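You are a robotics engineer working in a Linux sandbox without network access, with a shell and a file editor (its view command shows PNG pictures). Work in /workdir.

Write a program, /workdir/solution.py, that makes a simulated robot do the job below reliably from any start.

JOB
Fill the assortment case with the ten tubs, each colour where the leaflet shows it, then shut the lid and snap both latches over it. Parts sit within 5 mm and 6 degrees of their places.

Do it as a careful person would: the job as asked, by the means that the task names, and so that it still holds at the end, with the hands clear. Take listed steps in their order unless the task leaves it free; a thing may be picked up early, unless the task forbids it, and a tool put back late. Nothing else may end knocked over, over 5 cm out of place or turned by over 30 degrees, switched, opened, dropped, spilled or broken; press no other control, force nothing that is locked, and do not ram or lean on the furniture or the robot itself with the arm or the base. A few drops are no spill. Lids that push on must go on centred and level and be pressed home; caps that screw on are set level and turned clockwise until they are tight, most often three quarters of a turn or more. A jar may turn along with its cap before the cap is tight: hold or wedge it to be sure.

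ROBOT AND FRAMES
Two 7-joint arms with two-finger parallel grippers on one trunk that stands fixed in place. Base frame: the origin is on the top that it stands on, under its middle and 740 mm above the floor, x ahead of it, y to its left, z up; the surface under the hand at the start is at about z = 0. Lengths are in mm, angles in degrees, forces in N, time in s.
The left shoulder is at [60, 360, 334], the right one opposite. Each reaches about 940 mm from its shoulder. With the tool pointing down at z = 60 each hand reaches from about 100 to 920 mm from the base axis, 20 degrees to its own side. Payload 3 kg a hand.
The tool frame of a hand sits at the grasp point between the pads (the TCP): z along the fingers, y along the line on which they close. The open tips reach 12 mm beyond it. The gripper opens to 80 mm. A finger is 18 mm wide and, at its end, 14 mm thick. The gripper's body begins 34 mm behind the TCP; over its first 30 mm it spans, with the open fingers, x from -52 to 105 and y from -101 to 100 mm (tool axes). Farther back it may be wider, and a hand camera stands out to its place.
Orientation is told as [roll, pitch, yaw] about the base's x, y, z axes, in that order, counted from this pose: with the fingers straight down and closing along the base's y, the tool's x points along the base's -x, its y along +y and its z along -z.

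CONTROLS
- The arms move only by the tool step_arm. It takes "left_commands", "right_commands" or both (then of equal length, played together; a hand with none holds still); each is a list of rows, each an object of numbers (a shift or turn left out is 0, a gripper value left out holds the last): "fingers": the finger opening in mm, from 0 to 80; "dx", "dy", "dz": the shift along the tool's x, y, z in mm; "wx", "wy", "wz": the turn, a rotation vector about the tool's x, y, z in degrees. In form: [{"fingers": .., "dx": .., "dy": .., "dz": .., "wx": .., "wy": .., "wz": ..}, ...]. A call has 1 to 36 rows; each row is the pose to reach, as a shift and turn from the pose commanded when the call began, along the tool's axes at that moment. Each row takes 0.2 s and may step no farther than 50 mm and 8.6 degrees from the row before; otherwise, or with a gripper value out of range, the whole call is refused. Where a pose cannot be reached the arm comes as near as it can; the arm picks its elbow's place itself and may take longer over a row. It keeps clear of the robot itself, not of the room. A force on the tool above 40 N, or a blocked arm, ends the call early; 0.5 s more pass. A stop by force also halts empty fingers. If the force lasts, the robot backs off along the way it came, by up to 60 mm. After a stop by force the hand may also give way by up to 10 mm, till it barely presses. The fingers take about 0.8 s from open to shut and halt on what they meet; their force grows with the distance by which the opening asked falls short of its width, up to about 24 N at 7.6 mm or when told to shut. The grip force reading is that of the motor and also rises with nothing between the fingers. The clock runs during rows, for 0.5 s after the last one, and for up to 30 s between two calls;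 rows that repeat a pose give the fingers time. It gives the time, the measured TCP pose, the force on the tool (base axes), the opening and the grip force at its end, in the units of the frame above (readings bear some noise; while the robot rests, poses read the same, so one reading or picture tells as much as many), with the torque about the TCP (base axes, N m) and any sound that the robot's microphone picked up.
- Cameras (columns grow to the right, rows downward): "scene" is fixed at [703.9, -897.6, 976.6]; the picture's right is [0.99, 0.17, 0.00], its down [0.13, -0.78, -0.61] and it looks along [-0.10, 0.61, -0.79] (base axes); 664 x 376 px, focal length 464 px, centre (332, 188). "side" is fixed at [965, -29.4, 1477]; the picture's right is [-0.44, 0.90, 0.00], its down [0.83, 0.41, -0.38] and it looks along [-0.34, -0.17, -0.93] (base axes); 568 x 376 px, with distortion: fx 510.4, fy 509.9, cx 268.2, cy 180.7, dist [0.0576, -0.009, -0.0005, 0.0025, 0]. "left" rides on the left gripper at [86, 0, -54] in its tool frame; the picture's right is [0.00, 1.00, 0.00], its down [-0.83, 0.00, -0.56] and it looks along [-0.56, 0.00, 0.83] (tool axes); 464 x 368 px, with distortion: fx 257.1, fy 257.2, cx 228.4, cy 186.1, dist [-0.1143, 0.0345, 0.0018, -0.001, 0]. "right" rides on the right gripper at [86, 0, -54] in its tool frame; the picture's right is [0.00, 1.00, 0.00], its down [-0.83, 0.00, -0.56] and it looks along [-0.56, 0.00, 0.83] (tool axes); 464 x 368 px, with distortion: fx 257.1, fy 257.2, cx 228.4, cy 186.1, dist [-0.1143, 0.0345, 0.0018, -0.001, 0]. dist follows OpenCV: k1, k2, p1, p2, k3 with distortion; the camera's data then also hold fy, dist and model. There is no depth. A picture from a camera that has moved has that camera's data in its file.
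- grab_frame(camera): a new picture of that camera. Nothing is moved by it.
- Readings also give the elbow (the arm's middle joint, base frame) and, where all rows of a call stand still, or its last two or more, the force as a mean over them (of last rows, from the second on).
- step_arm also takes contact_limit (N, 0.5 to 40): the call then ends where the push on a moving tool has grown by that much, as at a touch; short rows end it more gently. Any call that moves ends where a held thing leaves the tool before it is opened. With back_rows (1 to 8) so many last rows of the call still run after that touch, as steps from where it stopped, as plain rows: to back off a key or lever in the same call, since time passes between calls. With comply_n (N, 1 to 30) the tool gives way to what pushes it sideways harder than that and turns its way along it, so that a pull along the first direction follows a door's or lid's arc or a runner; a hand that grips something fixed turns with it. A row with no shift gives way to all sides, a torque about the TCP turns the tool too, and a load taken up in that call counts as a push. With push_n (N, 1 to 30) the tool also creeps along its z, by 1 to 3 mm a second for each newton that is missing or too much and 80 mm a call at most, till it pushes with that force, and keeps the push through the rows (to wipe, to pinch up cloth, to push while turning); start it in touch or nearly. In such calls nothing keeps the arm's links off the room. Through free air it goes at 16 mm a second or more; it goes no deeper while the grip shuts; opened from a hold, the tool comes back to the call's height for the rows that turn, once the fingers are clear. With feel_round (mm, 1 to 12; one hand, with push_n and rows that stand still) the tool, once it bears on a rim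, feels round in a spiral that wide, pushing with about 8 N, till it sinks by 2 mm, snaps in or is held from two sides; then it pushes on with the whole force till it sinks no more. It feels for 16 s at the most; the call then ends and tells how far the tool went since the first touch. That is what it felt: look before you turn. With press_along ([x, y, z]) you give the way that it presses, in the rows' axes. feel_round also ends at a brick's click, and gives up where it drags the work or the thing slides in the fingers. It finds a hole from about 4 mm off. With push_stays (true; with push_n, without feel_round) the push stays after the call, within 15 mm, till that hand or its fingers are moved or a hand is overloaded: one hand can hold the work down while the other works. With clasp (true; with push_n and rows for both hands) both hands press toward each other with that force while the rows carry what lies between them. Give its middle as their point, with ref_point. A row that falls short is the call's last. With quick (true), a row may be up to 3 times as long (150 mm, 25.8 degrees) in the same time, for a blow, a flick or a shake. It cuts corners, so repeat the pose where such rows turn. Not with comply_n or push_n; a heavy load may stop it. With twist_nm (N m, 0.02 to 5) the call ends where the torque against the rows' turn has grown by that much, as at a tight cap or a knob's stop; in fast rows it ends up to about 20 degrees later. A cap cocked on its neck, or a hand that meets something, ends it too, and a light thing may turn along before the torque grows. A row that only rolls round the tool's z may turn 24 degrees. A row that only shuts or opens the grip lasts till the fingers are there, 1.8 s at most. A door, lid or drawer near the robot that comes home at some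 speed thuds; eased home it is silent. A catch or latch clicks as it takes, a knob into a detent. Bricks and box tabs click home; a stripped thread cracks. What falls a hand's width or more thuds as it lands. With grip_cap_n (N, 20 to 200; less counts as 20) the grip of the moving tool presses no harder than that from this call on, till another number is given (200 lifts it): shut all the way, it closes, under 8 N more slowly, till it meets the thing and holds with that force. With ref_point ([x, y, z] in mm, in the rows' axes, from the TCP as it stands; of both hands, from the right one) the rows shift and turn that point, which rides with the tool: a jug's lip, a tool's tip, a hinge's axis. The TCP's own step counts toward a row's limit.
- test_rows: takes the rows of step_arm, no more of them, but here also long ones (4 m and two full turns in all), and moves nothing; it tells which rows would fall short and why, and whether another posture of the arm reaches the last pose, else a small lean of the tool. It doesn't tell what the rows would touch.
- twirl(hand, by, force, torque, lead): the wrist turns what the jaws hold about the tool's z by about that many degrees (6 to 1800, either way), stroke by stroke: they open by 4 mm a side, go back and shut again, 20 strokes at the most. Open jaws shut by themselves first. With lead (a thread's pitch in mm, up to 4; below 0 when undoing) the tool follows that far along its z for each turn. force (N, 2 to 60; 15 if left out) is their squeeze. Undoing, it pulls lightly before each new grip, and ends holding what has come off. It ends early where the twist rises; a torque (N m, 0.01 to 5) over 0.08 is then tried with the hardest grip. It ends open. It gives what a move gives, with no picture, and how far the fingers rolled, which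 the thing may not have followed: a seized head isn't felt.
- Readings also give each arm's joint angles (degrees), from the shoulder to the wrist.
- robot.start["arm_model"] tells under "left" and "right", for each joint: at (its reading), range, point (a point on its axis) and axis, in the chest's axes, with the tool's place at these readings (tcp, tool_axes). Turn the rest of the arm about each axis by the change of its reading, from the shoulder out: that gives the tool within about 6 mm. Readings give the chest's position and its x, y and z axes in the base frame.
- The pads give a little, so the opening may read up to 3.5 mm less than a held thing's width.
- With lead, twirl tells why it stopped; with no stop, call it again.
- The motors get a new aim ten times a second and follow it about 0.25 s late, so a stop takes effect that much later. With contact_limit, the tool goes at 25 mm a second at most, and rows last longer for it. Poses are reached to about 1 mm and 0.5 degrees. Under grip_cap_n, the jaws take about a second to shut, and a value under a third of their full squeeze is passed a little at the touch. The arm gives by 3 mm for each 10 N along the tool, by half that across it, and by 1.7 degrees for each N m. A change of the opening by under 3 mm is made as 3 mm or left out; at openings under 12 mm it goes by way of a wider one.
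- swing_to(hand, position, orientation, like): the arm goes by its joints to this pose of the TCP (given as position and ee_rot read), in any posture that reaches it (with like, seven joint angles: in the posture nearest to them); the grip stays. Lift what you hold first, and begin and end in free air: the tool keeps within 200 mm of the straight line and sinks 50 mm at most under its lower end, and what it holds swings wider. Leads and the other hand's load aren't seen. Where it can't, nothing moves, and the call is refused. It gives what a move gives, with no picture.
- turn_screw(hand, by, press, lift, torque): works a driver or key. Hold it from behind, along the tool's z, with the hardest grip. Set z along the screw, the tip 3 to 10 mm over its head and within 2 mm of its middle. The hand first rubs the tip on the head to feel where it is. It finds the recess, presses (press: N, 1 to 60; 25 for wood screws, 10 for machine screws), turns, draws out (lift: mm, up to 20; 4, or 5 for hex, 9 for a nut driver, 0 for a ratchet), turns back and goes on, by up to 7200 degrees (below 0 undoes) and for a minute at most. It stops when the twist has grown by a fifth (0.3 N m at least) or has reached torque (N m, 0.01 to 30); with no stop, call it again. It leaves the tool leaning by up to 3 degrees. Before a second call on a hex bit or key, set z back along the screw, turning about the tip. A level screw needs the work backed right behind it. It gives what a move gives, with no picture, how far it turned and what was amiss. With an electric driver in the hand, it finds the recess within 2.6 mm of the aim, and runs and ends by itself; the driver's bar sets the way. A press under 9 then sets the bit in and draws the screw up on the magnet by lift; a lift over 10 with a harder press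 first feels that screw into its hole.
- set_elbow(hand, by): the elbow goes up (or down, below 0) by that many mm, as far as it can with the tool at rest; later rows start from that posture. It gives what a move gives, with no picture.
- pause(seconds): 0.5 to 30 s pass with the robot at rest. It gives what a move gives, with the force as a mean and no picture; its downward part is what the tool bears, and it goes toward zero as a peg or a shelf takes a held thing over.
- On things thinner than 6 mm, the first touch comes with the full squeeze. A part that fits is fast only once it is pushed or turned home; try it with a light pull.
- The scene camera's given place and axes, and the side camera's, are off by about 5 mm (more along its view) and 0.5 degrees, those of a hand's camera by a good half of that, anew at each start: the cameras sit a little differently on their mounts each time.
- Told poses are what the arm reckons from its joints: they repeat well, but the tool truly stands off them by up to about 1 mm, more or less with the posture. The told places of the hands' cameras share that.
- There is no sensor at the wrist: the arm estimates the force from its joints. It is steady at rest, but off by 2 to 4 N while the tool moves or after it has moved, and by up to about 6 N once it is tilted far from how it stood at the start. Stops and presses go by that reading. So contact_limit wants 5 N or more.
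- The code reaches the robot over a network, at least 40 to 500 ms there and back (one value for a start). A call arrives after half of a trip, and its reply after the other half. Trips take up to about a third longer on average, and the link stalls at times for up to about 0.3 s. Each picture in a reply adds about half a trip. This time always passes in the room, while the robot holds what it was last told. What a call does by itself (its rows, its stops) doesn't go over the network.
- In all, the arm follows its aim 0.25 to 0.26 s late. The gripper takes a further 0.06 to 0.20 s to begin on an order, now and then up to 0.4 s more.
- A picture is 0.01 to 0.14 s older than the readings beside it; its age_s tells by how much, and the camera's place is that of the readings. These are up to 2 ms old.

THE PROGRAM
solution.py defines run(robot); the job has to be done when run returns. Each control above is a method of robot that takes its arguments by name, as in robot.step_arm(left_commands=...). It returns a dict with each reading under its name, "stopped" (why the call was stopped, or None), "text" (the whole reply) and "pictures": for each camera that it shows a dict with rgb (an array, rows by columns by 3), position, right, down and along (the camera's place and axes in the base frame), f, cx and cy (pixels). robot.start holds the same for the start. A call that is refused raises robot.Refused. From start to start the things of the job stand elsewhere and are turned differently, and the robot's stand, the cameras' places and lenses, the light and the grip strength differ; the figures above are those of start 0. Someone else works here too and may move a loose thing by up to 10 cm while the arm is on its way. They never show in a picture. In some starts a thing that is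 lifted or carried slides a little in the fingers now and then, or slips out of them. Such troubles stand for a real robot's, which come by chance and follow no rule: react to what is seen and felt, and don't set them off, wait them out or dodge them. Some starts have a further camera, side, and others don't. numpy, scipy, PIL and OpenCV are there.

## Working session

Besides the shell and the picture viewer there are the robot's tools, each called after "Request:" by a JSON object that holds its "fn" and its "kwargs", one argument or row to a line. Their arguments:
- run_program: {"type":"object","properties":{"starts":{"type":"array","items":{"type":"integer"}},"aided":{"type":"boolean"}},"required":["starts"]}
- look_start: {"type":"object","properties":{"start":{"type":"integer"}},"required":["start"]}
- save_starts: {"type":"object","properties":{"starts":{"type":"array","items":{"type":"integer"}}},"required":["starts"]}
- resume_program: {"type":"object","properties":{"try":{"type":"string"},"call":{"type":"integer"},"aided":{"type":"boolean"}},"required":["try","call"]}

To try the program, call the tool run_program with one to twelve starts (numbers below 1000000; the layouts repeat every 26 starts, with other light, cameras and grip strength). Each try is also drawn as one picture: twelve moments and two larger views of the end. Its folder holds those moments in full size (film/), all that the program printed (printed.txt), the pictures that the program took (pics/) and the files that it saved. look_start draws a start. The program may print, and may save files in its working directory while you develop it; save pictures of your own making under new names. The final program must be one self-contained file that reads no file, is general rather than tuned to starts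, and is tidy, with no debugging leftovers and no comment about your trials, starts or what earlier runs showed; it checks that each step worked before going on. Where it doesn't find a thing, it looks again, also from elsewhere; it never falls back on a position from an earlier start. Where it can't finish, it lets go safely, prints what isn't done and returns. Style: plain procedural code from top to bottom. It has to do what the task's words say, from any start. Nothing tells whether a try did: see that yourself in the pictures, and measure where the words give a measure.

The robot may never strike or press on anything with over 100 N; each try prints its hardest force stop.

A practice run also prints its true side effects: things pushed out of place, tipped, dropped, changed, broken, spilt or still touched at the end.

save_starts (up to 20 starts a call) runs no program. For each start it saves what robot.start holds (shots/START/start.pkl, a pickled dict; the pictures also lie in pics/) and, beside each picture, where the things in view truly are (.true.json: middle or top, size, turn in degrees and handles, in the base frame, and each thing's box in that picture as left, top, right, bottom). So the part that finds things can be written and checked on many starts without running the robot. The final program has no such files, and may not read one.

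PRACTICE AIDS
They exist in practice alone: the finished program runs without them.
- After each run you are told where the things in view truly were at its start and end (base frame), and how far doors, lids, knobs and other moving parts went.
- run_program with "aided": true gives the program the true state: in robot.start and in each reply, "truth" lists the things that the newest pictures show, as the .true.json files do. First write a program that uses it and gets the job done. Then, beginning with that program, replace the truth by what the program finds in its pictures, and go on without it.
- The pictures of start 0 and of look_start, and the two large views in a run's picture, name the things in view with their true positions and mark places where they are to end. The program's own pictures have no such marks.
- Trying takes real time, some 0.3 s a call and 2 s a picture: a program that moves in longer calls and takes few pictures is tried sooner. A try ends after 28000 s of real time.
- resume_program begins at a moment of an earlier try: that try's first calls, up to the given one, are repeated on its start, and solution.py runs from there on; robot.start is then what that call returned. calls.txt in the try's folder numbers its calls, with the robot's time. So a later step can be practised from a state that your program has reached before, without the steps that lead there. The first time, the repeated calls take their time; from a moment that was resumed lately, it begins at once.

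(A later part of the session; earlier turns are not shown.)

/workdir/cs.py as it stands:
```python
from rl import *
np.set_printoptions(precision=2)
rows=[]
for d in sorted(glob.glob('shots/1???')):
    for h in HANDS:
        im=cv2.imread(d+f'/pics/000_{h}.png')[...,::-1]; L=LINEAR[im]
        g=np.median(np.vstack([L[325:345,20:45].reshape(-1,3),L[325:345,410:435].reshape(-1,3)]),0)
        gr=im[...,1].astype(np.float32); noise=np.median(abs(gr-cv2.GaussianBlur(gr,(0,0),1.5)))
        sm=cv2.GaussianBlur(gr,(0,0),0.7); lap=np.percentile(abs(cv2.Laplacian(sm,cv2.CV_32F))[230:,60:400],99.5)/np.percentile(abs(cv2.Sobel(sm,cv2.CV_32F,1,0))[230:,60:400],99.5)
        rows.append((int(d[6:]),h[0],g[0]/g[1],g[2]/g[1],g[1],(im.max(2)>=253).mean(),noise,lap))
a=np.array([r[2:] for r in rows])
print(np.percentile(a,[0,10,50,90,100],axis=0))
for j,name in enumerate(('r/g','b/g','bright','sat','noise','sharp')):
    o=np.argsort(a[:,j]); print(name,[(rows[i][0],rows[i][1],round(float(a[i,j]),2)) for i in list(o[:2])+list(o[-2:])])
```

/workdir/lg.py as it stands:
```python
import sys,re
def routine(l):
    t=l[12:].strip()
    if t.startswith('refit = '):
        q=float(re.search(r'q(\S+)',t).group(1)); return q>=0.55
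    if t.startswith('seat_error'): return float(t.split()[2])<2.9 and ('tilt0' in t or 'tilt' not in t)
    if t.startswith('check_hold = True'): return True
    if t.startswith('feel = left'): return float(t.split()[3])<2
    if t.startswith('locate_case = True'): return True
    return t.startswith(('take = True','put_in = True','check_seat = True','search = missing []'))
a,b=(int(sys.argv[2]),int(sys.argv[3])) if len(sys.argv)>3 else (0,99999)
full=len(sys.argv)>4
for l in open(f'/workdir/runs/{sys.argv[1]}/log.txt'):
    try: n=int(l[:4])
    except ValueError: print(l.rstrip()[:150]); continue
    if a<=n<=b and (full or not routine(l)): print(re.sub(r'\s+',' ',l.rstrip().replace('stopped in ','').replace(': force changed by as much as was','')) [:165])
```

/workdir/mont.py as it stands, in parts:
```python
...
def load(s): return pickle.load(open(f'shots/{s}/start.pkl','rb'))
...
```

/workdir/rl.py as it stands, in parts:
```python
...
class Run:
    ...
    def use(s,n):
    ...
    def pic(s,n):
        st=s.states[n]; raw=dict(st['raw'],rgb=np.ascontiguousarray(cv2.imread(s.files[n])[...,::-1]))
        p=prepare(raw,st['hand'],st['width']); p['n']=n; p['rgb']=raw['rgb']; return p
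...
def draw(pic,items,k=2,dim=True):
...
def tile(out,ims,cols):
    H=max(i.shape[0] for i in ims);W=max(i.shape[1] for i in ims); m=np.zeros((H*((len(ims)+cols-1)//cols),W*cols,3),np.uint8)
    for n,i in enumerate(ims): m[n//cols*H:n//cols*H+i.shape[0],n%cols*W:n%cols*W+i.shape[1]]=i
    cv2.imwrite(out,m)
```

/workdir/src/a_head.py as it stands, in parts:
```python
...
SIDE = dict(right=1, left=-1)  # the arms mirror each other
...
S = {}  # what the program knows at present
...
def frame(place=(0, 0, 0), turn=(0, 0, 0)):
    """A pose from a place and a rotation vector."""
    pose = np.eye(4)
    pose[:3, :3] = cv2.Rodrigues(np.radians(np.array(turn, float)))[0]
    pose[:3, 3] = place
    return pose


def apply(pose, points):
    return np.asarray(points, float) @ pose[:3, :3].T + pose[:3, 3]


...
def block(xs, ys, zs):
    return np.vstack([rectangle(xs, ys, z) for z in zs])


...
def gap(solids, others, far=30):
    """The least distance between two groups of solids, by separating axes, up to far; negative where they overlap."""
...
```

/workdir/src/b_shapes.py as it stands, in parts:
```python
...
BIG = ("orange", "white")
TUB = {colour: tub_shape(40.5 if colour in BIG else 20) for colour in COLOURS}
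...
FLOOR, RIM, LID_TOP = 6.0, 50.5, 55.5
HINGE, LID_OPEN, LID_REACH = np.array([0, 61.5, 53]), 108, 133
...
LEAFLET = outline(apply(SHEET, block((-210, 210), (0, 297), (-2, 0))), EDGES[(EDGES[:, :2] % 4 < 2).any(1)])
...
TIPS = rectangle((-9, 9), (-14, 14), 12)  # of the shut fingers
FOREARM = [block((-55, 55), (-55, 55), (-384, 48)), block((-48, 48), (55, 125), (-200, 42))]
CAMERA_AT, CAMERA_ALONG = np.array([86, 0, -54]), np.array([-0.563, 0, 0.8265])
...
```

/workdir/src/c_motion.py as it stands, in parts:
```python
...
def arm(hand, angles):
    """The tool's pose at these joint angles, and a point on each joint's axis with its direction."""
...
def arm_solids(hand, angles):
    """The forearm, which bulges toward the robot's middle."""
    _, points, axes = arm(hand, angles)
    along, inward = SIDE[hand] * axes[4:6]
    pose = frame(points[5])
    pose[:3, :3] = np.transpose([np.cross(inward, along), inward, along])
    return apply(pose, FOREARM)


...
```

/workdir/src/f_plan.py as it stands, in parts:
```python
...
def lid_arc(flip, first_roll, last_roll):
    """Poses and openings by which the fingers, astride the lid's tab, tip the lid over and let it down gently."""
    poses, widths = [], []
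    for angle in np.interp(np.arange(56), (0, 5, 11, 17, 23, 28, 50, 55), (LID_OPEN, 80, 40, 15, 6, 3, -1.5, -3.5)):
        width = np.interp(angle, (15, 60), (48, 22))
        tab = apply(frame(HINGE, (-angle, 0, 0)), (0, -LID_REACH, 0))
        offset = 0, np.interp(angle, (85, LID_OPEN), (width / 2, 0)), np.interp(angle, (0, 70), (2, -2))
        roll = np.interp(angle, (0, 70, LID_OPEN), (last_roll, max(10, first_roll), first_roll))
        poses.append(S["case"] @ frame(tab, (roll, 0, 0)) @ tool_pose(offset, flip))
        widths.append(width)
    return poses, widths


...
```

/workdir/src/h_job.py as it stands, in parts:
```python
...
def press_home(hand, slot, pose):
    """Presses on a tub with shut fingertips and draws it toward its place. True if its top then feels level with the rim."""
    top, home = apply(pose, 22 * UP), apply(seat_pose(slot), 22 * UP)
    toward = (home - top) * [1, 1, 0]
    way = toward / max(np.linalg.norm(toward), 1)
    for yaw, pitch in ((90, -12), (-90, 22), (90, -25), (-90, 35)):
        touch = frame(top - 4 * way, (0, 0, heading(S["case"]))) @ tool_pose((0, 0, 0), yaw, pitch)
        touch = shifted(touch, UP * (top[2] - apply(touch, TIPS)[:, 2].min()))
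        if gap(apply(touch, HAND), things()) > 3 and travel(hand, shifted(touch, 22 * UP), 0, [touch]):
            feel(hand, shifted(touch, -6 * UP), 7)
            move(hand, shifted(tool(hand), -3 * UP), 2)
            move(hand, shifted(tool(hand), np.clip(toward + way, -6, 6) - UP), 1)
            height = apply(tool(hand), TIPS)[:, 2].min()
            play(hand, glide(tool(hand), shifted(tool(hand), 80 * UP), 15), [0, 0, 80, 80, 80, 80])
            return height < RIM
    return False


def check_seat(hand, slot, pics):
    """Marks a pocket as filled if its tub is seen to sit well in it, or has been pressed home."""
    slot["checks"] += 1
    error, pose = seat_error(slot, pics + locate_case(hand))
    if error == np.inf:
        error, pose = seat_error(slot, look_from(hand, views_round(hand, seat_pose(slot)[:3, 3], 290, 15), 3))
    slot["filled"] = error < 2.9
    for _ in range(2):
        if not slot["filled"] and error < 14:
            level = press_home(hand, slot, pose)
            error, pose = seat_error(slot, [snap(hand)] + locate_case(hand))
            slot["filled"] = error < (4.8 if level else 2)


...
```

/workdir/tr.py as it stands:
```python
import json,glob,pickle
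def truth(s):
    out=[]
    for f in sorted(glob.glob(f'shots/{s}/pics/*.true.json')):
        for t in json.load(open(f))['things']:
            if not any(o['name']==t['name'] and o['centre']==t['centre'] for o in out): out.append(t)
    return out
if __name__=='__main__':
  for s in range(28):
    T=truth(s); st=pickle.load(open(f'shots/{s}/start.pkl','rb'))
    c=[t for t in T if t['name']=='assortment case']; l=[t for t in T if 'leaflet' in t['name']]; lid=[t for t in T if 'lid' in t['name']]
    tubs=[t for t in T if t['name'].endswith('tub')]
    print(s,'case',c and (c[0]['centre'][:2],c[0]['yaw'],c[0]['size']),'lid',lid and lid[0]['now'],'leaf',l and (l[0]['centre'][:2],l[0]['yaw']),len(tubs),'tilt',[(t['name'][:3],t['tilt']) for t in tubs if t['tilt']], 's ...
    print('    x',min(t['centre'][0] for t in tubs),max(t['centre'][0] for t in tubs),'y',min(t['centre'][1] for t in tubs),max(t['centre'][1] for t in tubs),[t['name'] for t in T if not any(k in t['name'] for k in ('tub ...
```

```bash
cd /workdir && python3 - <<'E'
def sub(p,a,b):
    s=open(p).read(); assert s.count(a)==1,(p,a,s.count(a)); open(p,'w').write(s.replace(a,b))
sub('src/b_shapes.py','FOREARM = [','ELBOW = [block((-60, 60), (-110, 110), (-120, 60))]\nFOREARM = [')
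sub('src/c_motion.py','''    """The forearm, which bulges toward the robot's middle."""
    _, points, axes = arm(hand, angles)
    along, inward = SIDE[hand] * axes[4:6]
    pose = frame(points[5])
    pose[:3, :3] = np.transpose([np.cross(inward, along), inward, along])
    return apply(pose, FOREARM)
''','''    """The elbow, and the forearm, which bulges toward the robot's middle."""
    _, points, axes = arm(hand, angles)
    solids = []
    for joint, parts in ((3, ELBOW), (5, FOREARM)):
        along, inward = SIDE[hand] * axes[joint - 1:joint + 1]
        pose = frame(points[joint])
        pose[:3, :3] = np.transpose([np.cross(inward, along), inward, along])
        solids.extend(apply(pose, parts))
    return np.array(solids)
''')
sub('src/h_job.py','return height < RIM\n','return height < RIM + 0.8\n')
sub('src/h_job.py','''    slot["filled"] = error < 2.9
''','''    slot["filled"] = error < (2.2 if slot["colour"] in BIG else 2.9)
''')
sub('src/h_job.py','error < (4.8 if level else 2)','error < (4.8 if level or slot["checks"] > 1 else 2)')
sub('src/f_plan.py','np.interp(np.arange(56), (0, 5, 11, 17, 23, 28, 50, 55), (LID_OPEN, 80, 40, 15, 6, 3, -1.5, -3.5))','np.interp(np.arange(68), (0, 5, 11, 17, 23, 28, 67), (LID_OPEN, 80, 40, 15, 6, 3, -4))')
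E
cat tp.py | head -60; python3 - <<'E'
from rl import *
st=pickle.load(open('shots/1000/start.pkl','rb'))
S['robot']=types.SimpleNamespace(start=st); S['chest']=frame((0,0,334))
lf=apply(frame((307.1,37.4,0),(0,0,85.6)),LEAFLET['corners'])
for h,a in (('right',[68.1,76.3,-34.5,38.6,48.1,91.6,-150.6]),('left',[33.9,14.7,3.9,102.8,-1.1,62.4,38.2])):
    sol=arm_solids(h,np.array(a)); print([round(gap(s,lf,100),1) for s in sol], sol[0].mean(0), arm(h,np.array(a))[1][[1,3]])
E
```

```text
"""offline test of the real job logic with mocked robot and vision"""
import sys,time,glob,pickle,types,copy
for f in sorted(glob.glob('src/[a-y]_*.py')): exec(compile(open(f).read(),f,'exec'))
np.set_printoptions(suppress=True,linewidth=200,precision=1)
from tr import truth
class Mock:
    class Refused(Exception): pass
    def __init__(s,start): s.start=start; s.calls=0; s.swings=0; s.loaded=0; s.high=0
    def put(s,h,T,q):
        e=Rotation.from_matrix((T@frame(turn=(0,180,0)))[:3,:3]).as_euler('xyz',degrees=True)
        return {h+'_position':T[:3,3].tolist(),h+'_ee_rot':e.tolist(),h+'_joint angles':list(q),'stopped':None}
    def step_arm(s,**k):
        h='left' if 'left_commands' in k else 'right'; T=tool(h); rows=k[h+'_commands']; s.calls+=1; assert len(rows)<=36
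        P=[T@frame([r.get(a,0) for a in('dx','dy','dz')],[r.get(a,0) for a in('wx','wy','wz')]) for r in rows]
        q=joints(h); at=T
        for a,b in zip([T]+P,P):
            d,w=apart(a,b); assert d<=50 and w<=8.6,(d,w)
            n=solve(h,q,b,0)
            if n is None: print('   SHORT',h,q,b[:3,3],sys._getframe(3).f_code.co_name,sys._getframe(4).f_code.co_name); break
            q,at=n,b
        r=s.put(h,at,q)
        if S['held']: s.high=max(s.high,at[2,3])
        if 'fingers' in rows[-1]: r[h+'_width']=max(rows[-1]['fingers'],W['width'] if sys._getframe(3).f_code.co_name=='take' else 0)
        return r
    def test_rows(s,**k): return dict(text='ok')
    def swing_to(s,hand,position,orientation,like): s.swings+=1; s.loaded+=bool(S['held']); T=arm(hand,like)[0]; assert np.linalg.norm(T[:3,3]-position)<3; return s.put(hand,T,like)
W=dict(width=0,loose=[])
def setup(s):
    st=pickle.load(open(f'shots/{s}/start.pkl','rb')); S.clear()
    chest=frame(st['chest position']); chest[:3,:3]=np.transpose(st['chest axes'])
    S.update(robot=Mock(st),now=dict(st),chest=chest,held=None,lid=108,latches={x:65 for x in LATCH_X},hand='right',heard='',missed=[],barred=[],detours=[],case_seen_by=None,tubs=[],slots=[],case=None,leaflet=None)
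    S['shoulder']={h:arm(h,joints(h))[1][1] for h in HANDS}
    for h in HANDS[::-1]: move(h,raised(tool(h),380)); assert park(h)
    try: S.update(pickle.load(open(f'v/w{s}.pkl','rb')))
    except FileNotFoundError:
        c=[t for t in truth(s) if t['name']=='assortment case'][0]; S['case']=frame([*c['centre'][:2],0],(0,0,c['yaw']))@frame((0,2.7,0))
        S['leaflet']=frame((S['case'][0,3]-170,S['case'][1,3]+230,0),(0,0,90))
    for t in S['tubs']: t['sure']=True
    for t in S['slots']: t['checks']=0
    S['spots']=[(r,p) for r,p in S.get('spots',[]) if p[1]>-720]
def snap(hand): return dict(tool=tool(hand))
def unhidden(pic,*a): return pic
def refit(shape,colour,pose,*a): return pose,1
def check_hold(hand,pic): return True
def case_has_moved(pic): return False
def seat_error(slot,pics): return 0,None
def locate_case(hand):
    yaw=lean_and_yaw(tool(hand))[1]; yaws=sorted(heading(S["case"])+np.array([90,-90]),key=lambda o:abs(wrap(o-yaw)))
    S['case_seen_by']=hand; return look_from(hand,[view_pose(apply(S["case"],(0,-20,330)),0,o,20) for o in yaws]+views_round(hand,apply(S["case"],30*UP),350),1)
_let_go=let_go
def let_go(hand):
    if sys._getframe(1).f_code.co_name=='set_down':
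        P=tool(hand)@inverse(S['held']['grip']); c=S['held']['colour']; ax=abs(P[2,:3]).argmax(); v=P[:3,ax]*np.sign(P[2,ax]); k=np.cross(v,UP); P[:3,:3]=frame(turn=k/(np.linalg.norm(k)+1e-9)*np.degrees(np.arccos(min(v[2],1))))[:3,:3]@P[:3,:3]; P[2,3]-=apply(P,TUB[c]['solid'])[:,2].min()
        W['loose'].append(dict(colour=c,pose=P,sure=True)); W['what']=f"spot{P[:2,3].round()}t{turns_left(c,P)}"
    else: W['what']=f"in{held_solid(tool(hand))[:,2].min():.0f}"
    _let_go(hand)
def search_near(place): S['tubs']+=W['loose']; W['loose']=[]
def search(): pass
_move_tub=move_tub
def move_tub(p):
[np.float64(-40.4), np.float64(80.4), np.float64(77.2)] [ 213.1 -104.6  335.7] [[  60.  -360.   334. ]
 [ 223.9  -77.6  342.8]]
[100, 100, 100] [183.1 270.5 589.8] [[ 60.  360.  334. ]
 [189.5 266.2 618.8]]
```

```bash
cd /workdir && sed -i 's/ELBOW = \[block((-60, 60), (-110, 110), (-120, 60))\]/ELBOW = [block((-52, 52), (-98, 98), (-120, 52))]/' src/b_shapes.py && sed -n 60,90p tp.py && (OMP_NUM_THREADS=1 timeout 570 python3 tp.py 'range(0,13)' > v/tp_a.txt 2>&1 & OMP_NUM_THREADS=1 timeout 570 python3 tp.py 'range(13,26)' > v/tp_b.txt 2>&1; wait); cut -c1-150 v/tp_a.txt v/tp_b.txt
```

```text
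def move_tub(p):
    W.update(width=p['width'],what='FAIL'); R=S['robot']; sw=R.swings,R.loaded; R.high=0; j=_move_tub(p)
    if V or p['cost']>36 or 'in' not in W['what'] or R.loaded>sw[1]: print(f"  {p['tub']['colour'][:3]} {p['hand'][0]} c{p['cost']:.0f} w{p['width']:.0f} {W['what']} sw{R.swings-sw[0]}/{R.loaded-sw[1]} z{R.high:.0f}",end=';')
if __name__=='__main__':
    V=len(sys.argv)>2
    for s in eval(sys.argv[1]):
        t0=time.time(); setup(s); print(s,'yaw%.0f'%heading(S['case']),len(S['tubs']),end=''); r=fill_case(); print('  =>',r,sum(x['filled'] for x in S['slots']),'calls',S['robot'].calls,'sw',S['robot'].swings,'t%.0f'%(time.time()-t0))
0 yaw88 10  => True 10 calls 143 sw 0 t28
1 yaw78 0  => True 0 calls 7 sw 0 t0
2 yaw-175 10  => True 10 calls 152 sw 0 t49
3 yaw-36 10  ora r c40 w55 in15 sw0/0 z155;  => True 10 calls 154 sw 1 t42
4 yaw97 10  red r c20 w55 spot[ 394. -670.]t0 sw1/1 z360;  => True 10 calls 155 sw 1 t35
5 yaw-174 0  => True 0 calls 7 sw 0 t0
6 yaw90 10  => True 10 calls 147 sw 1 t28
7 yaw176 10  gre l c20 w55 spot[670. 319.]t0 sw0/0 z129;  red r c42 w40 FAIL sw1/0 z0;  red r c32 w40 spot[390.  12.]t0 sw0/0 z270;  => True 10 calls 
8 yaw157 9  => False 9 calls 138 sw 0 t42
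9 yaw-68 10  ora r c43 w55 in17 sw0/0 z270;  => True 10 calls 165 sw 1 t47
10 yaw95 0  => True 0 calls 7 sw 0 t0
11 yaw84 10  gre r c20 w55 spot[ 549. -439.]t0 sw0/0 z131;  gre l c23 w55 spot[578. 306.]t0 sw0/0 z130;  => True 10 calls 169 sw 0 t34
12 yaw90 10  gre r c11 w55 spot[500. 109.]t0 sw0/0 z190;  => True 10 calls 154 sw 0 t29
13 yaw100 0  => True 0 calls 7 sw 0 t0
14 yaw86 10  blu r c9 w55 spot[470. 111.]t0 sw0/0 z142;  => True 10 calls 150 sw 0 t26
15 yaw15 10  gre r c65 w55 in32 sw0/0 z150;  gre l c38 w40 spot[485. 135.]t0 sw0/0 z140;  => True 10 calls 173 sw 0 t55
16 yaw168 0  => True 0 calls 7 sw 0 t0
17 yaw1 10  ora r c36 w55 in13 sw0/0 z156;  blu l c2 w55 spot[500. 140.]t0 sw0/0 z150;  gre l c2 w55 spot[500. 140.]t0 sw0/0 z150;  => True 10 calls 1
18 yaw91 0  => True 0 calls 7 sw 0 t0
19 yaw-47 10  ora r c37 w55 in15 sw0/0 z150;  => True 10 calls 155 sw 0 t43
20 yaw93 0  => True 0 calls 7 sw 0 t0
21 yaw90 0  => True 0 calls 7 sw 0 t0
22 yaw90 0  => True 0 calls 7 sw 0 t0
23 yaw78 0  => True 0 calls 7 sw 0 t0
24 yaw91 0  => True 0 calls 7 sw 0 t0
25 yaw86 0  => True 0 calls 7 sw 0 t0
```

```bash
cd /workdir && cat src/*.py > solution.py && python3 -c "import ast;ast.parse(open('solution.py').read())"
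```

```text
(no output)
```

Request:
{"fn": "run_program", "kwargs": {
  "starts": [52,59],
  "aided": true
}}

```text
start 52: the program ran to its end; ended at 593 s after 408 calls; force stops 0; side effects: none; picture: runs/028_start52/film.png
truly, at the start (base frame, mm): assortment case middle [470.0, -158.0, 26.0], turned 88.0 degrees; red tub middle [606.0, -300.0, 22.0], turned 103.0 degrees; yellow tub middle [551.0, -456.0, 34.0], turned 92.0 degrees; yellow tub middle [566.0, 190.0, 34.0], turned -10.0 degrees; green tub middle [503.0, -336.0, 30.0], turned -6.0 degrees; white tub middle [472.0, 145.0, 34.0], turned 90.0 degrees; orange tub middle [481.0, -551.0, 34.0], turned 87.0 degrees; blue tub middle [569.0, -546.0, 34.0], turned -89.0 degrees; green tub middle [607.0, 19.0, 34.0], turned -27.0 degrees; blue tub middle [488.0, 56.0, 34.0], turned 26.0 degrees; red tub middle [568.0, 100.0, 34.0], turned 90.0 degrees; right case latch middle [548.0, -85.0, 35.0], turned to 65.0 degrees (shut 0.0, open 65.0); right tub board middle [520.0, 100.0, 6.0], turned 90.0 degrees; case lid middle [386.0, -156.0, 113.0], turned to 108.0 degrees (shut 0.0, open 108.0); left case latch middle [543.0, -235.0, 35.0], turned to 65.0 degrees (shut 0.0, open 65.0); left tub board middle [503.0, -458.0, 6.0], turned 92.0 degrees
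truly, at the end (base frame, mm): assortment case middle [470.0, -158.0, 26.0], turned 88.0 degrees; red tub middle [491.0, -262.0, 28.0], turned 88.0 degrees; yellow tub middle [493.0, -221.0, 28.0], turned 88.0 degrees; yellow tub middle [494.0, -180.0, 28.0], turned -91.0 degrees; green tub middle [441.0, -136.0, 28.0], turned 88.0 degrees; white tub middle [499.0, -77.0, 28.0], turned 88.0 degrees; orange tub middle [437.0, -239.0, 28.0], turned -92.0 degrees; blue tub middle [439.0, -178.0, 28.0], turned -92.0 degrees; green tub middle [496.0, -139.0, 28.0], turned -92.0 degrees; blue tub middle [440.0, -95.0, 28.0], turned 89.0 degrees; red tub middle [442.0, -55.0, 28.0], turned 89.0 degrees; blue cloth middle [514.0, 532.0, 20.0], its own corners [[509.0, 412.0, 1.0], [471.0, 524.0, 3.0], [592.0, 590.0, 1.0], [570.0, 465.0, 1.0]], 29% lying open; left tub board middle [503.0, -458.0, 6.0], turned 92.0 degrees
truly, parts that move: right case latch turns from 0 (shut) to 65 (open) degrees: 65 at the start, -0 to 65 on the way, -0 at the end; case lid turns from 0 (shut) to 108 (open) degrees: 108 at the start, -0 to 108 on the way, -0 at the end; left case latch turns from 0 (shut) to 65 (open) degrees: 65 at the start, -0 to 65 on the way, -0 at the end
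Done: ten tubs seated, the lid shut and both latches snapped.

start 59: the program ran to its end; ended at 1284 s after 778 calls; force stops 1, the hardest at 40 N; side effects: none; picture: runs/028_start59/film.png
truly, at the start (base frame, mm): assortment case middle [491.0, -181.0, 26.0], turned 176.0 degrees; red tub middle [478.0, -308.0, 28.0], turned 172.0 degrees; yellow tub middle [468.0, -565.0, 29.0], turned 159.0 degrees; yellow tub middle [568.0, 172.0, 34.0], turned 90.0 degrees; green tub middle [601.0, -325.0, 30.0], turned -170.0 degrees; white tub middle [462.0, 180.0, 34.0], turned 24.0 degrees; orange tub middle [579.0, -616.0, 22.0], turned 105.0 degrees; blue tub middle [534.0, -444.0, 34.0], turned 111.0 degrees; green tub middle [650.0, 20.0, 19.0], turned 11.0 degrees; blue tub middle [498.0, 27.0, 34.0], turned 23.0 degrees; red tub middle [568.0, 100.0, 34.0], turned 90.0 degrees; case lid middle [485.0, -265.0, 113.0], turned to 108.0 degrees (shut 0.0, open 108.0); left tub board middle [517.0, -441.0, 6.0], turned 87.0 degrees; left case latch middle [571.0, -111.0, 35.0], turned to 65.0 degrees (shut 0.0, open 65.0); right tub board middle [520.0, 100.0, 6.0], turned 90.0 degrees; right case latch middle [422.0, -100.0, 35.0], turned to 65.0 degrees (shut 0.0, open 65.0)
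truly, at the end (base frame, mm): assortment case middle [491.0, -182.0, 26.0], turned 176.0 degrees; red tub middle [386.0, -205.0, 28.0], turned 176.0 degrees; yellow tub middle [513.0, -158.0, 28.0], turned 176.0 degrees; yellow tub middle [553.0, -162.0, 28.0], turned -4.0 degrees; green tub middle [468.0, -212.0, 28.0], turned 176.0 degrees; white tub middle [412.0, -151.0, 28.0], turned -4.0 degrees; orange tub middle [571.0, -219.0, 28.0], turned 177.0 degrees; blue tub middle [508.0, -213.0, 28.0], turned 176.0 degrees; green tub middle [473.0, -155.0, 28.0], turned -3.0 degrees; blue tub middle [428.0, -207.0, 28.0], turned -4.0 degrees; red tub middle [595.0, -165.0, 28.0], turned 176.0 degrees; blue cloth middle [514.0, 532.0, 20.0], its own corners [[509.0, 412.0, 1.0], [471.0, 524.0, 3.0], [592.0, 590.0, 1.0], [570.0, 465.0, 1.0]], 29% lying open; left tub board middle [517.0, -441.0, 6.0], turned 87.0 degrees
truly, parts that move: case lid turns from 0 (shut) to 108 (open) degrees: 108 at the start, -0 to 108 on the way, -0 at the end; left case latch turns from 0 (shut) to 65 (open) degrees: 65 at the start, -0 to 65 on the way, -0 at the end; right case latch turns from 0 (shut) to 65 (open) degrees: 65 at the start, -0 to 65 on the way, -0 at the end
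Done: ten tubs seated, the lid shut and both latches snapped.
```

```bash
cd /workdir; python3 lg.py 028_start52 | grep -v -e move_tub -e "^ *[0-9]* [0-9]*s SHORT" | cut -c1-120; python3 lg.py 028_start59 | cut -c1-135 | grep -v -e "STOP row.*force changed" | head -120
```

```text
 2 3s sweep (530, 0)
 52 72s survey = True case [ 468.3 -158.9] 88.3 err[-1. -1.] 0.3 eye [array([ 2.6, 4.8, -1. , 0.2, -0.2, 0.1]), array([ 
 107 158s seat_error = inf white q0.34 top[1. 1.9 0.4] true[1.2 3. 0. ] z28 tilt0
 119 170s STOP row 8 (right hand): force changed by as much as
 119 172s feel = left 5.7 F[0. 0.4 0.2]
 122 176s press_home = True
 197 278s seat_error = inf yellow q0.48 top[-0.6 -1.5 1.7] true[-0. 0.7 -0. ] z28 tilt0
 307 431s seat_error = 3.0 blue q0.72 top[-0.9 -1.6 1.4] true[-1.2 1.6 0. ] z28 tilt0
 310 434s STOP row 8 (right hand): force changed by as much as
 310 436s feel = left 4.8 F[-2.6 1.9 1.2]
 313 440s press_home = True
 317 442s search_near [ 502.8 -337.6 29.9]
 326 455s search_near = missing [] green [ 503.9 -337.1 30.8] tilt20 err[ 0.9 -1.1 0.8] tilt20
 351 488s seat_error = 3.7 green q0.79 top[-0.8 1.1 3.2] true[-0.3 2.6 -0. ] z28 tilt0
 355 492s STOP row 8 (right hand): force changed by as much as
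 355 494s feel = left 3.3 F[-0.8 -0.2 -0.6]
 358 499s press_home = True
 370 511s seat_error = 4.0 green q0.83 top[-1.9 1.2 3.3] true[-0.9 1.7 -0. ] z28 tilt0
 370 511s all_seated = True
 378 531s heard thud right w49.1 g0.0 F[-1.5, 1.6, 1.1]
 381 541s STOP row 8 (right hand): force changed by as much as
 381 543s feel = left 7.7 F[0.5 2.6 0.5]
 382 544s lid_height = 55.2
 383 546s shut_lid = True
 394 564s heard click right w66.5 g19.5 F[2.7, -3.4, 25.6]
 395 568s pinch_latch = True right
 395 568s snap_latch = True
 405 585s heard click right w66.7 g20.0 F[2.6, -3.2, 23.1]
 406 588s pinch_latch = True right
 406 588s snap_latch = True
 2 3s sweep (530, 0)
 53 70s survey = True case [ 490.4 -184.1] 175.7 err[0.4 0.5] -0.3 eye [array([-0.3, -1.2, -0.8, -0. , 0. , 0.1]), array([ 3.4, -2.4, 4
 53 70s move_tub orange [ 579.6 -616.1 20.8] tilt2 err[ 0.6 -0.1 -1.2] tilt0 right cost28 w55 at[ 0. 0. 23.] -> [-82. 28.]
 61 94s refit = q0.53 moved[ 1.4 0.9 -1.9][ 0.9 -0.5 -0.1] orange [ 578.4 -614.9 18.9] tilt1 err[-0.6 1.1 -3.1] tilt0
 61 94s take = False w71.1
 61 94s search_near [ 579.6 -616.1 20.8]
 70 105s search_near = missing [] orange [ 578.7 -615.7 21.6] tilt1 err[-0.3 0.3 -0.4] tilt0
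 70 105s move_tub orange [ 578.7 -615.7 21.6] tilt1 err[-0.3 0.3 -0.4] tilt0 right cost28 w55 at[ 0. 0. 23.] -> [-82. 28.]
 78 126s find_held = m503 slid[-0. 0.2 -5.8] 0deg
 78 126s put_in = False
 78 126s set_down
 84 139s feel = left 11.4 F[-0.1 1.6 -1.9] low-0
 86 142s search_near [369.5 0.4 118.8]
 99 161s search_near = missing [] orange [370.2 0.9 21.1] tilt1 err[ 0.2 -0.1 -0.9] tilt0
 99 161s move_tub orange [370.2 0.9 21.1] tilt1 err[ 0.2 -0.1 -0.9] tilt0 right cost33 w55 at[ 0. 0. 23.] -> [-82. 28.]
 105 179s refit = q0.54 moved[-0.2 0.1 -0. ][-1.7 -0.4 0.2] orange [370.1 0.7 21.1] tilt2 err[ 0.1 -0.3 -0.9] tilt0
 105 179s take = False w71.1
 105 179s search_near [370.2 0.9 21.1]
 118 197s search_near = missing [] orange [370.2 0.8 21.4] tilt1 err[ 0.2 -0.2 -0.6] tilt0
 118 197s move_tub orange [370.2 0.8 21.4] tilt1 err[ 0.2 -0.2 -0.6] tilt0 left cost36 w55 at[ 0. 0. 23.] -> [-82. 28.]
 143 236s seat_error = 3.0 orange q0.69 top[ 1. -0.1 -2.8] true[ 2. 1. -0.] z28 tilt0
 147 242s feel = left 8.8 F[ 0.8 -0.9 1. ]
 150 246s press_home = True
 154 248s move_tub white [461.7 181.3 32.3] tilt0 err[-0.3 1.3 -1.7] tilt0 right cost11 w55 at[ 0. 0. 17.] -> [ 82. -28.]
 183 297s move_tub red [567.8 101.5 32.1] tilt1 err[-0.2 1.5 -1.9] tilt0 right cost10 w40 at[ 0. 0. 17.] -> [-102.5 -28. ]
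 204 330s move_tub yellow [ 468.1 -564.6 28.3] tilt16 err[ 0.1 0.4 -0.7] tilt16 right cost3 w40 at[ 0. 0. 17.] -> [-20.5 -28. ]
 230 367s move_tub yellow [567.8 173.6 32.7] tilt0 err[-0.2 1.6 -1.3] tilt0 left cost11 w40 at[ 0. 0. 17.] -> [-61.5 -28. ]
 260 414s move_tub green [649.9 20.3 18.3] tilt86 err[-0.1 0.3 -0.7] tilt87 study
 260 414s search_near [649.9 20.3 18.3]
 269 424s search_near = missing [] green [650.2 20.6 17.7] tilt87 err[ 0.2 0.6 -1.3] tilt87
 269 424s move_tub green [650.2 20.6 17.7] tilt87 err[ 0.2 0.6 -1.3] tilt87 left cost21 w55 at[-21. 0. 0.] -> spot
 277 438s set_down
 281 446s feel = left 11.6 F[ 3. -4.3 2.8] low-1
 283 449s search_near [669.9 180.1 108.8]
 292 461s search_near = missing [] green [687.1 189.4 21.4] tilt1 err[ 0.1 0.4 -0.6] tilt0
 292 461s move_tub green [687.1 189.4 21.4] tilt1 err[ 0.1 0.4 -0.6] tilt0 left cost5 w40 at[ 0. 0. 17.] -> [ 20.5 -28. ]
 313 490s move_tub red [ 478.8 -308.5 26.6] tilt17 err[ 0.8 -0.5 -1.4] tilt16 right cost32 w40 at[ 0. -10. 23.] -> [102.5 28. ]
 322 506s swing right [ 16.9 -29.5 -21.2 144.4 12.4 59.9 -90.7] -> [ 16.9 -29.2 -21.1 144.2 12.5 59.9 -90.9]
 322 508s travel = FAILED right [ 469.5 -347. 144.6] at [ 469.5 -346.6 359.7] [ 16.9 -29.2 -21.1 144.2 12.5 59.9 -90.9]
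 322 508s take = False w79.7
 322 508s move_tub blue [497.6 27.5 33.3] tilt1 err[-0.4 0.5 -0.7] tilt0 right cost10 w40 at[ 0. 0. 17.] -> [61.5 28. ]
 345 546s move_tub blue [ 533.8 -443.9 33.1] tilt1 err[-0.2 0.1 -0.9] tilt0 right cost14 w40 at[ 0. 0. 17.] -> [-20.5 28. ]
 371 588s move_tub green [ 600.6 -324.9 28.6] tilt18 err[-0.4 0.1 -1.4] tilt19 study
 371 588s search_near [ 600.6 -324.9 28.6]
 380 603s search_near = missing [] green [ 600.3 -324.8 29.7] tilt19 err[-0.7 0.2 -0.3] tilt19
 380 603s move_tub green [ 600.3 -324.8 29.7] tilt19 err[-0.7 0.2 -0.3] tilt19 right cost31 w40 at[ 0. 0. 17.] -> [20.5 28. ]
 388 622s find_held = m264 slid[ 0.4 0.5 -6.3] 13deg
 388 622s put_in = False
 388 622s set_down
 394 632s feel = left 33.0 F[ 0.8 -1.1 0.5] low21
 396 636s search_near [520.5 90.3 134.7]
 408 653s search_near = missing [] green [519.8 85.2 32.9] tilt0 err[-0.2 1.2 -1.1] tilt0
 408 653s move_tub green [519.8 85.2 32.9] tilt0 err[-0.2 1.2 -1.1] tilt0 left cost7 w40 at[ 0. 0. 17.] -> [20.5 28. ]
 440 707s search_near [ 551.7 -298.8 0. ]
 449 717s search_near = missing [] red [ 478.2 -308.3 28.2] tilt17 err[ 0.2 -0.3 0.2] tilt16
 449 717s move_tub red [ 478.2 -308.3 28.2] tilt17 err[ 0.2 -0.3 0.2] tilt16 right cost30 w40 at[ 0. 10. 23.] -> [102.5 28. ]
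 453 722s swing right [ 17. -27.6 -21.5 142.5 13. 62. -90.3] -> [ 17. -27.4 -21.4 142.4 13.2 61.9 -90.2]
 453 725s travel = FAILED right [ 473. -347.6 146.2] at [ 472.8 -347.5 359.6] [ 17. -27.4 -21.4 142.4 13.2 61.9 -90.2]
 453 725s take = False w79.7
 456 733s search_near [ 551.5 -298.7 0. ]
 465 743s search_near = missing [] red [ 478.1 -308.3 27.9] tilt17 err[ 0.1 -0.3 -0.1] tilt16
 465 743s move_tub red [ 478.1 -308.3 27.9] tilt17 err[ 0.1 -0.3 -0.1] tilt16 right cost30 w40 at[ 0. -10. 23.] -> [102.5 28. ]
 468 748s swing right [ 17.1 -27.7 -21.5 142.6 12.8 62. -90.1] -> [ 17.1 -27.4 -21.4 142.3 13.2 62. -90.4]
 468 750s travel = FAILED right [ 472.9 -347.2 146. ] at [ 472.6 -347.3 359.9] [ 17.1 -27.4 -21.4 142.3 13.2 62. -90.4]
 468 750s take = False w79.7
 471 758s search_near [ 551.7 -298.5 0. ]
 480 768s search_near = missing [] red [ 478.1 -308.3 27.8] tilt17 err[ 0.1 -0.3 -0.2] tilt16
 480 768s move_tub red [ 478.1 -308.3 27.8] tilt17 err[ 0.1 -0.3 -0.2] tilt16 right cost30 w40 at[ 0. -10. 23.] -> [102.5 28. ]
 483 774s swing right [ 17.1 -27.7 -21.5 142.6 12.9 62. -89.9] -> [ 17. -27.4 -21.4 142.4 13.3 61.9 -90.1]
 483 777s travel = FAILED right [ 472.8 -347.4 145.8] at [ 473.2 -347.7 360. ] [ 17. -27.4 -21.4 142.4 13.3 61.9 -90.1]
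 483 777s take = False w79.7
 486 784s search_near [ 551.6 -298.5 0. ]
 495 794s search_near = missing [] red [ 477.9 -308.2 27.5] tilt17 err[-0.1 -0.2 -0.5] tilt16
 495 794s move_tub red [ 477.9 -308.2 27.5] tilt17 err[-0.1 -0.2 -0.5] tilt16 right cost30 w40 at[ 0. 10. 23.] -> [102.5 28. ]
 498 799s swing right [ 17. -27.6 -21.5 142.4 13. 62.2 -90.1] -> [ 17. -27.2 -21.4 142.1 13.4 62.2 -90.3]
 498 801s travel = FAILED right [ 473. -347.5 145.5] at [ 473.5 -347.4 360.6] [ 17. -27.2 -21.4 142.1 13.4 62.2 -90.3]
 498 801s take = False w79.7
 501 809s search_near [ 551.7 -298.9 0. ]
 510 819s search_near = missing [] red [ 478.1 -308.3 27.8] tilt17 err[ 0.1 -0.3 -0.2] tilt16
 510 819s move_tub red [ 478.1 -308.3 27.8] tilt17 err[ 0.1 -0.3 -0.2] tilt16 right cost30 w40 at[ 0. -10. 23.] -> [102.5 28. ]
 513 823s swing right [ 17.1 -27.9 -21.5 142.8 12.8 61.7 -89.9] -> [ 17. -27.5 -21.4 142.5 13.1 61.7 -90.2]
 513 826s travel = FAILED right [ 472.4 -347.2 145.9] at [ 473.3 -347.2 360.4] [ 17. -27.5 -21.4 142.5 13.1 61.7 -90.2]
 513 826s take = False w79.7
 516 834s search_near [ 551.5 -298.9 0. ]
 525 844s search_near = missing [] red [ 478. -308.3 27.8] tilt17 err[ 0. -0.3 -0.2] tilt16
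 525 844s move_tub red [ 478. -308.3 27.8] tilt17 err[ 0. -0.3 -0.2] tilt16 right cost30 w40 at[ 0. -10. 23.] -> [102.5 28. ]
 528 848s swing right [ 17. -27.7 -21.5 142.5 13. 62.1 -90.1] -> [ 16.8 -27.3 -21.1 142.4 13.2 61.9 -90.1]
 528 851s travel = FAILED right [ 472.9 -347.5 145.8] at [ 473.4 -347.4 359.9] [ 16.8 -27.3 -21.1 142.4 13.2 61.9 -90.1]
 528 851s take = False w79.7
 531 858s search_near [ 551.5 -298.8 0. ]
 540 869s search_near = missing [] red [ 478.2 -308.4 27.9] tilt17 err[ 0.2 -0.4 -0.1] tilt16
 540 869s move_tub red [ 478.2 -308.4 27.9] tilt17 err[ 0.2 -0.4 -0.1] tilt16 right cost30 w40 at[ 0. -10. 23.] -> [102.5 28. ]
 543 873s swing right [ 17.2 -27.7 -21.5 142.5 12.7 62. -89.9] -> [ 16.9 -27.4 -21.2 142.3 13. 61.9 -89.9]
 543 876s travel = FAILED right [ 473. -347.1 146. ] at [ 473.3 -347.2 360.1] [ 16.9 -27.4 -21.2 142.3 13. 61.9 -89.9]
 543 876s take = False w79.7
 546 883s search_near [ 551.7 -298.7 0. ]
 555 894s search_near = missing [] red [ 478. -308.4 27.7] tilt17 err[ 0. -0.4 -0.3] tilt16
 555 894s move_tub red [ 478. -308.4 27.7] tilt17 err[ 0. -0.4 -0.3] tilt16 right cost30 w40 at[ 0. 10. 23.] -> [102.5 28. ]
 558 898s swing right [ 17.1 -27.6 -21.5 142.5 12.9 62.1 -90. ] -> [ 16.9 -27.4 -21.3 142.4 13.3 61.9 -90.1]
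 558 901s travel = FAILED right [ 472.9 -347.4 145.7] at [ 473.1 -347.2 360.3] [ 16.9 -27.4 -21.3 142.4 13.3 61.9 -90.1]
 558 901s take = False w79.7
 561 908s search_near [ 551.6 -298.8 0. ]
 570 918s search_near = missing [] red [ 478.2 -308.4 27.8] tilt16 err[ 0.2 -0.4 -0.2] tilt16
 570 918s move_tub red [ 478.2 -308.4 27.8] tilt16 err[ 0.2 -0.4 -0.2] tilt16 right cost30 w40 at[ 0. -10. 23.] -> [102.5 28. ]
 573 923s swing right [ 17. -27.6 -21.5 142.5 13. 62. -90.3] -> [ 17.1 -27.3 -21.6 142.3 13.3 62. -90.3]
 573 926s travel = FAILED right [ 473. -347.8 145.7] at [ 473. -348.1 360. ] [ 17.1 -27.3 -21.6 142.3 13.3 62. -90.3]
 573 926s take = False w79.7
 576 933s search_near [ 551.8 -299. 0. ]
 585 943s search_near = missing [] red [ 478.1 -308.4 27.9] tilt17 err[ 0.1 -0.4 -0.1] tilt16
 585 943s move_tub red [ 478.1 -308.4 27.9] tilt17 err[ 0.1 -0.4 -0.1] tilt16 right cost30 w40 at[ 0. 10. 23.] -> [102.5 28. ]
 588 948s swing right [ 17. -27.5 -21.5 142.4 12.9 62.2 -90. ] -> [ 17.1 -27.2 -21.6 142.1 13.5 62. -90. ]
 588 951s travel = FAILED right [ 473.1 -347.5 145.9] at [ 474. -347.1 360.2] [ 17.1 -27.2 -21.6 142.1 13.5 62. -90. ]
 588 951s take = False w79.7
 592 959s search_near [ 551.5 -298.6 0. ]
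 601 969s search_near = missing [] red [ 478.2 -308.4 28. ] tilt17 err[ 0.2 -0.4 -0. ] tilt16
 601 969s move_tub red [ 478.2 -308.4 28. ] tilt17 err[ 0.2 -0.4 -0. ] tilt16 right cost30 w40 at[ 0. -10. 23.] -> [102.5 28. ]
 604 974s swing right [ 17.1 -27.9 -21.5 142.8 12.8 61.7 -90. ] -> [ 16.9 -27.7 -21.2 142.6 13.1 61.6 -90.1]
 604 976s travel = FAILED right [ 472.4 -347.4 146. ] at [ 472.6 -347.5 360.3] [ 16.9 -27.7 -21.2 142.6 13.1 61.6 -90.1]
 604 976s take = False w79.7
 608 985s search_near [ 551.8 -299.1 0. ]
```

```bash
cd /workdir && python3 lg.py 028_start59 605 800 | cut -c1-135 | grep -v -e "search_near" -e "take = False" -e swing | head -50; python3 - <<'E'
from rl import *
r=Run('028_start59')
ks=[k for k in r.states if 440<k<452]+[k for k in r.states if 57<k<62]+[k for k in r.states if 100<k<106]
print(ks); ims=[]
for k in ks:
    r.use(k); p=r.pic(k); ims.append(draw(p,[(TUB[t['colour']],t['pose']) for t in S['tubs']],1,False))
tile('v/a.png',ims,3)
E
```

```text
 617 996s move_tub red [ 478.3 -308.2 27.5] tilt17 err[ 0.3 -0.2 -0.5] tilt16 right cost30 w40 at[ 0. 10. 23.] -> [102.5 28. ]
 620 1004s travel = FAILED right [ 472.8 -347.3 145.5] at [ 472.9 -347.4 360.1] [ 16.9 -27.5 -21.3 142.5 13.2 61.7 -90.5]
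 632 1021s move_tub red [ 478.2 -308.3 27.8] tilt17 err[ 0.2 -0.3 -0.2] tilt16 right cost30 w40 at[ 0. -10. 23.] -> [102.5 28. ]
 636 1030s travel = FAILED right [ 472.9 -347.4 145.8] at [ 473. -347.3 360.2] [ 17.2 -27.4 -21.6 142.3 13.4 62. -90.2]
 649 1048s move_tub red [ 478.2 -308.4 27.7] tilt17 err[ 0.2 -0.4 -0.3] tilt16 right cost30 w40 at[ 0. 10. 23.] -> [102.5 28. ]
 652 1055s travel = FAILED right [ 473.2 -347.6 145.7] at [ 473.6 -347.2 360. ] [ 16.9 -27.2 -21.3 142.2 13.5 62.1 -90.4]
 664 1072s move_tub red [ 477.9 -308.5 27.7] tilt17 err[-0.1 -0.5 -0.3] tilt16 right cost40 w40 at[ 0. -16. 23.] -> [102.5 28. ]
 667 1080s travel = FAILED right [ 472. -353. 147.5] at [ 472.3 -352.9 360.3] [ 17.1 -27.4 -22.2 142.1 12.7 62.6 -90.4]
 667 1080s move_tub red [ 477.9 -308.5 27.7] tilt17 err[-0.1 -0.5 -0.3] tilt16 right cost33 w40 at[ 0. 10. 17.] -> spot
 675 1096s set_down
 681 1104s STOP row 16 (right hand): force changed by as much as
 681 1108s feel = left 22.8 F[ 2.3 -1.8 2.4] low11
 695 1128s move_tub red [520.2 77.1 32.5] tilt1 err[ 0.2 0.1 -1.5] tilt0 left cost7 w40 at[ 0. 0. 17.] -> [102.5 28. ]
 733 1181s all_seated = True
 741 1199s heard thud right w47.8 g0.0 F[0.1, -0.4, -1.1]
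 744 1209s STOP row 8 (right hand): force changed by as much as
 744 1211s feel = left 6.9 F[-1.3 0.5 -0.3]
 745 1212s lid_height = 54.4
 746 1214s shut_lid = True
 754 1227s SHORT right 8.8 [ 2.7 28.7 18.3 125.1 -24.2 31.1 -135.3] clock: 1228.8 left_position: [430.2, 629.6, 351.4] left_ee_rot: [0.
 757 1232s heard click right w59.3 g19.3 F[0.8, 10.7, 16.0]
 758 1234s SHORT right 11.9 [ -2. 21.5 23. 127.3 -18.6 35.3 -140.6] clock: 1236.2 left_position: [430.4, 629.6, 351.3] left_ee_rot: [0.
 758 1236s pinch_latch = True right
 758 1236s snap_latch = True
 772 1270s SHORT left 8.8 [ 99.6 49.3 -48. 109.1 56.8 45.2 14. ] clock: 1272.5 left_position: [419.3, -145.6, 64.5] left_ee_rot: [-4.1,
 774 1274s STOP row 2 (left hand): force passed its limit at 40
 774 1274s heard click left w68.2 g0.1 F[-1.5, 0.0, 0.5]
 775 1278s pinch_latch = True left
 775 1278s snap_latch = True
[443, 446, 449, 61, 105]
```

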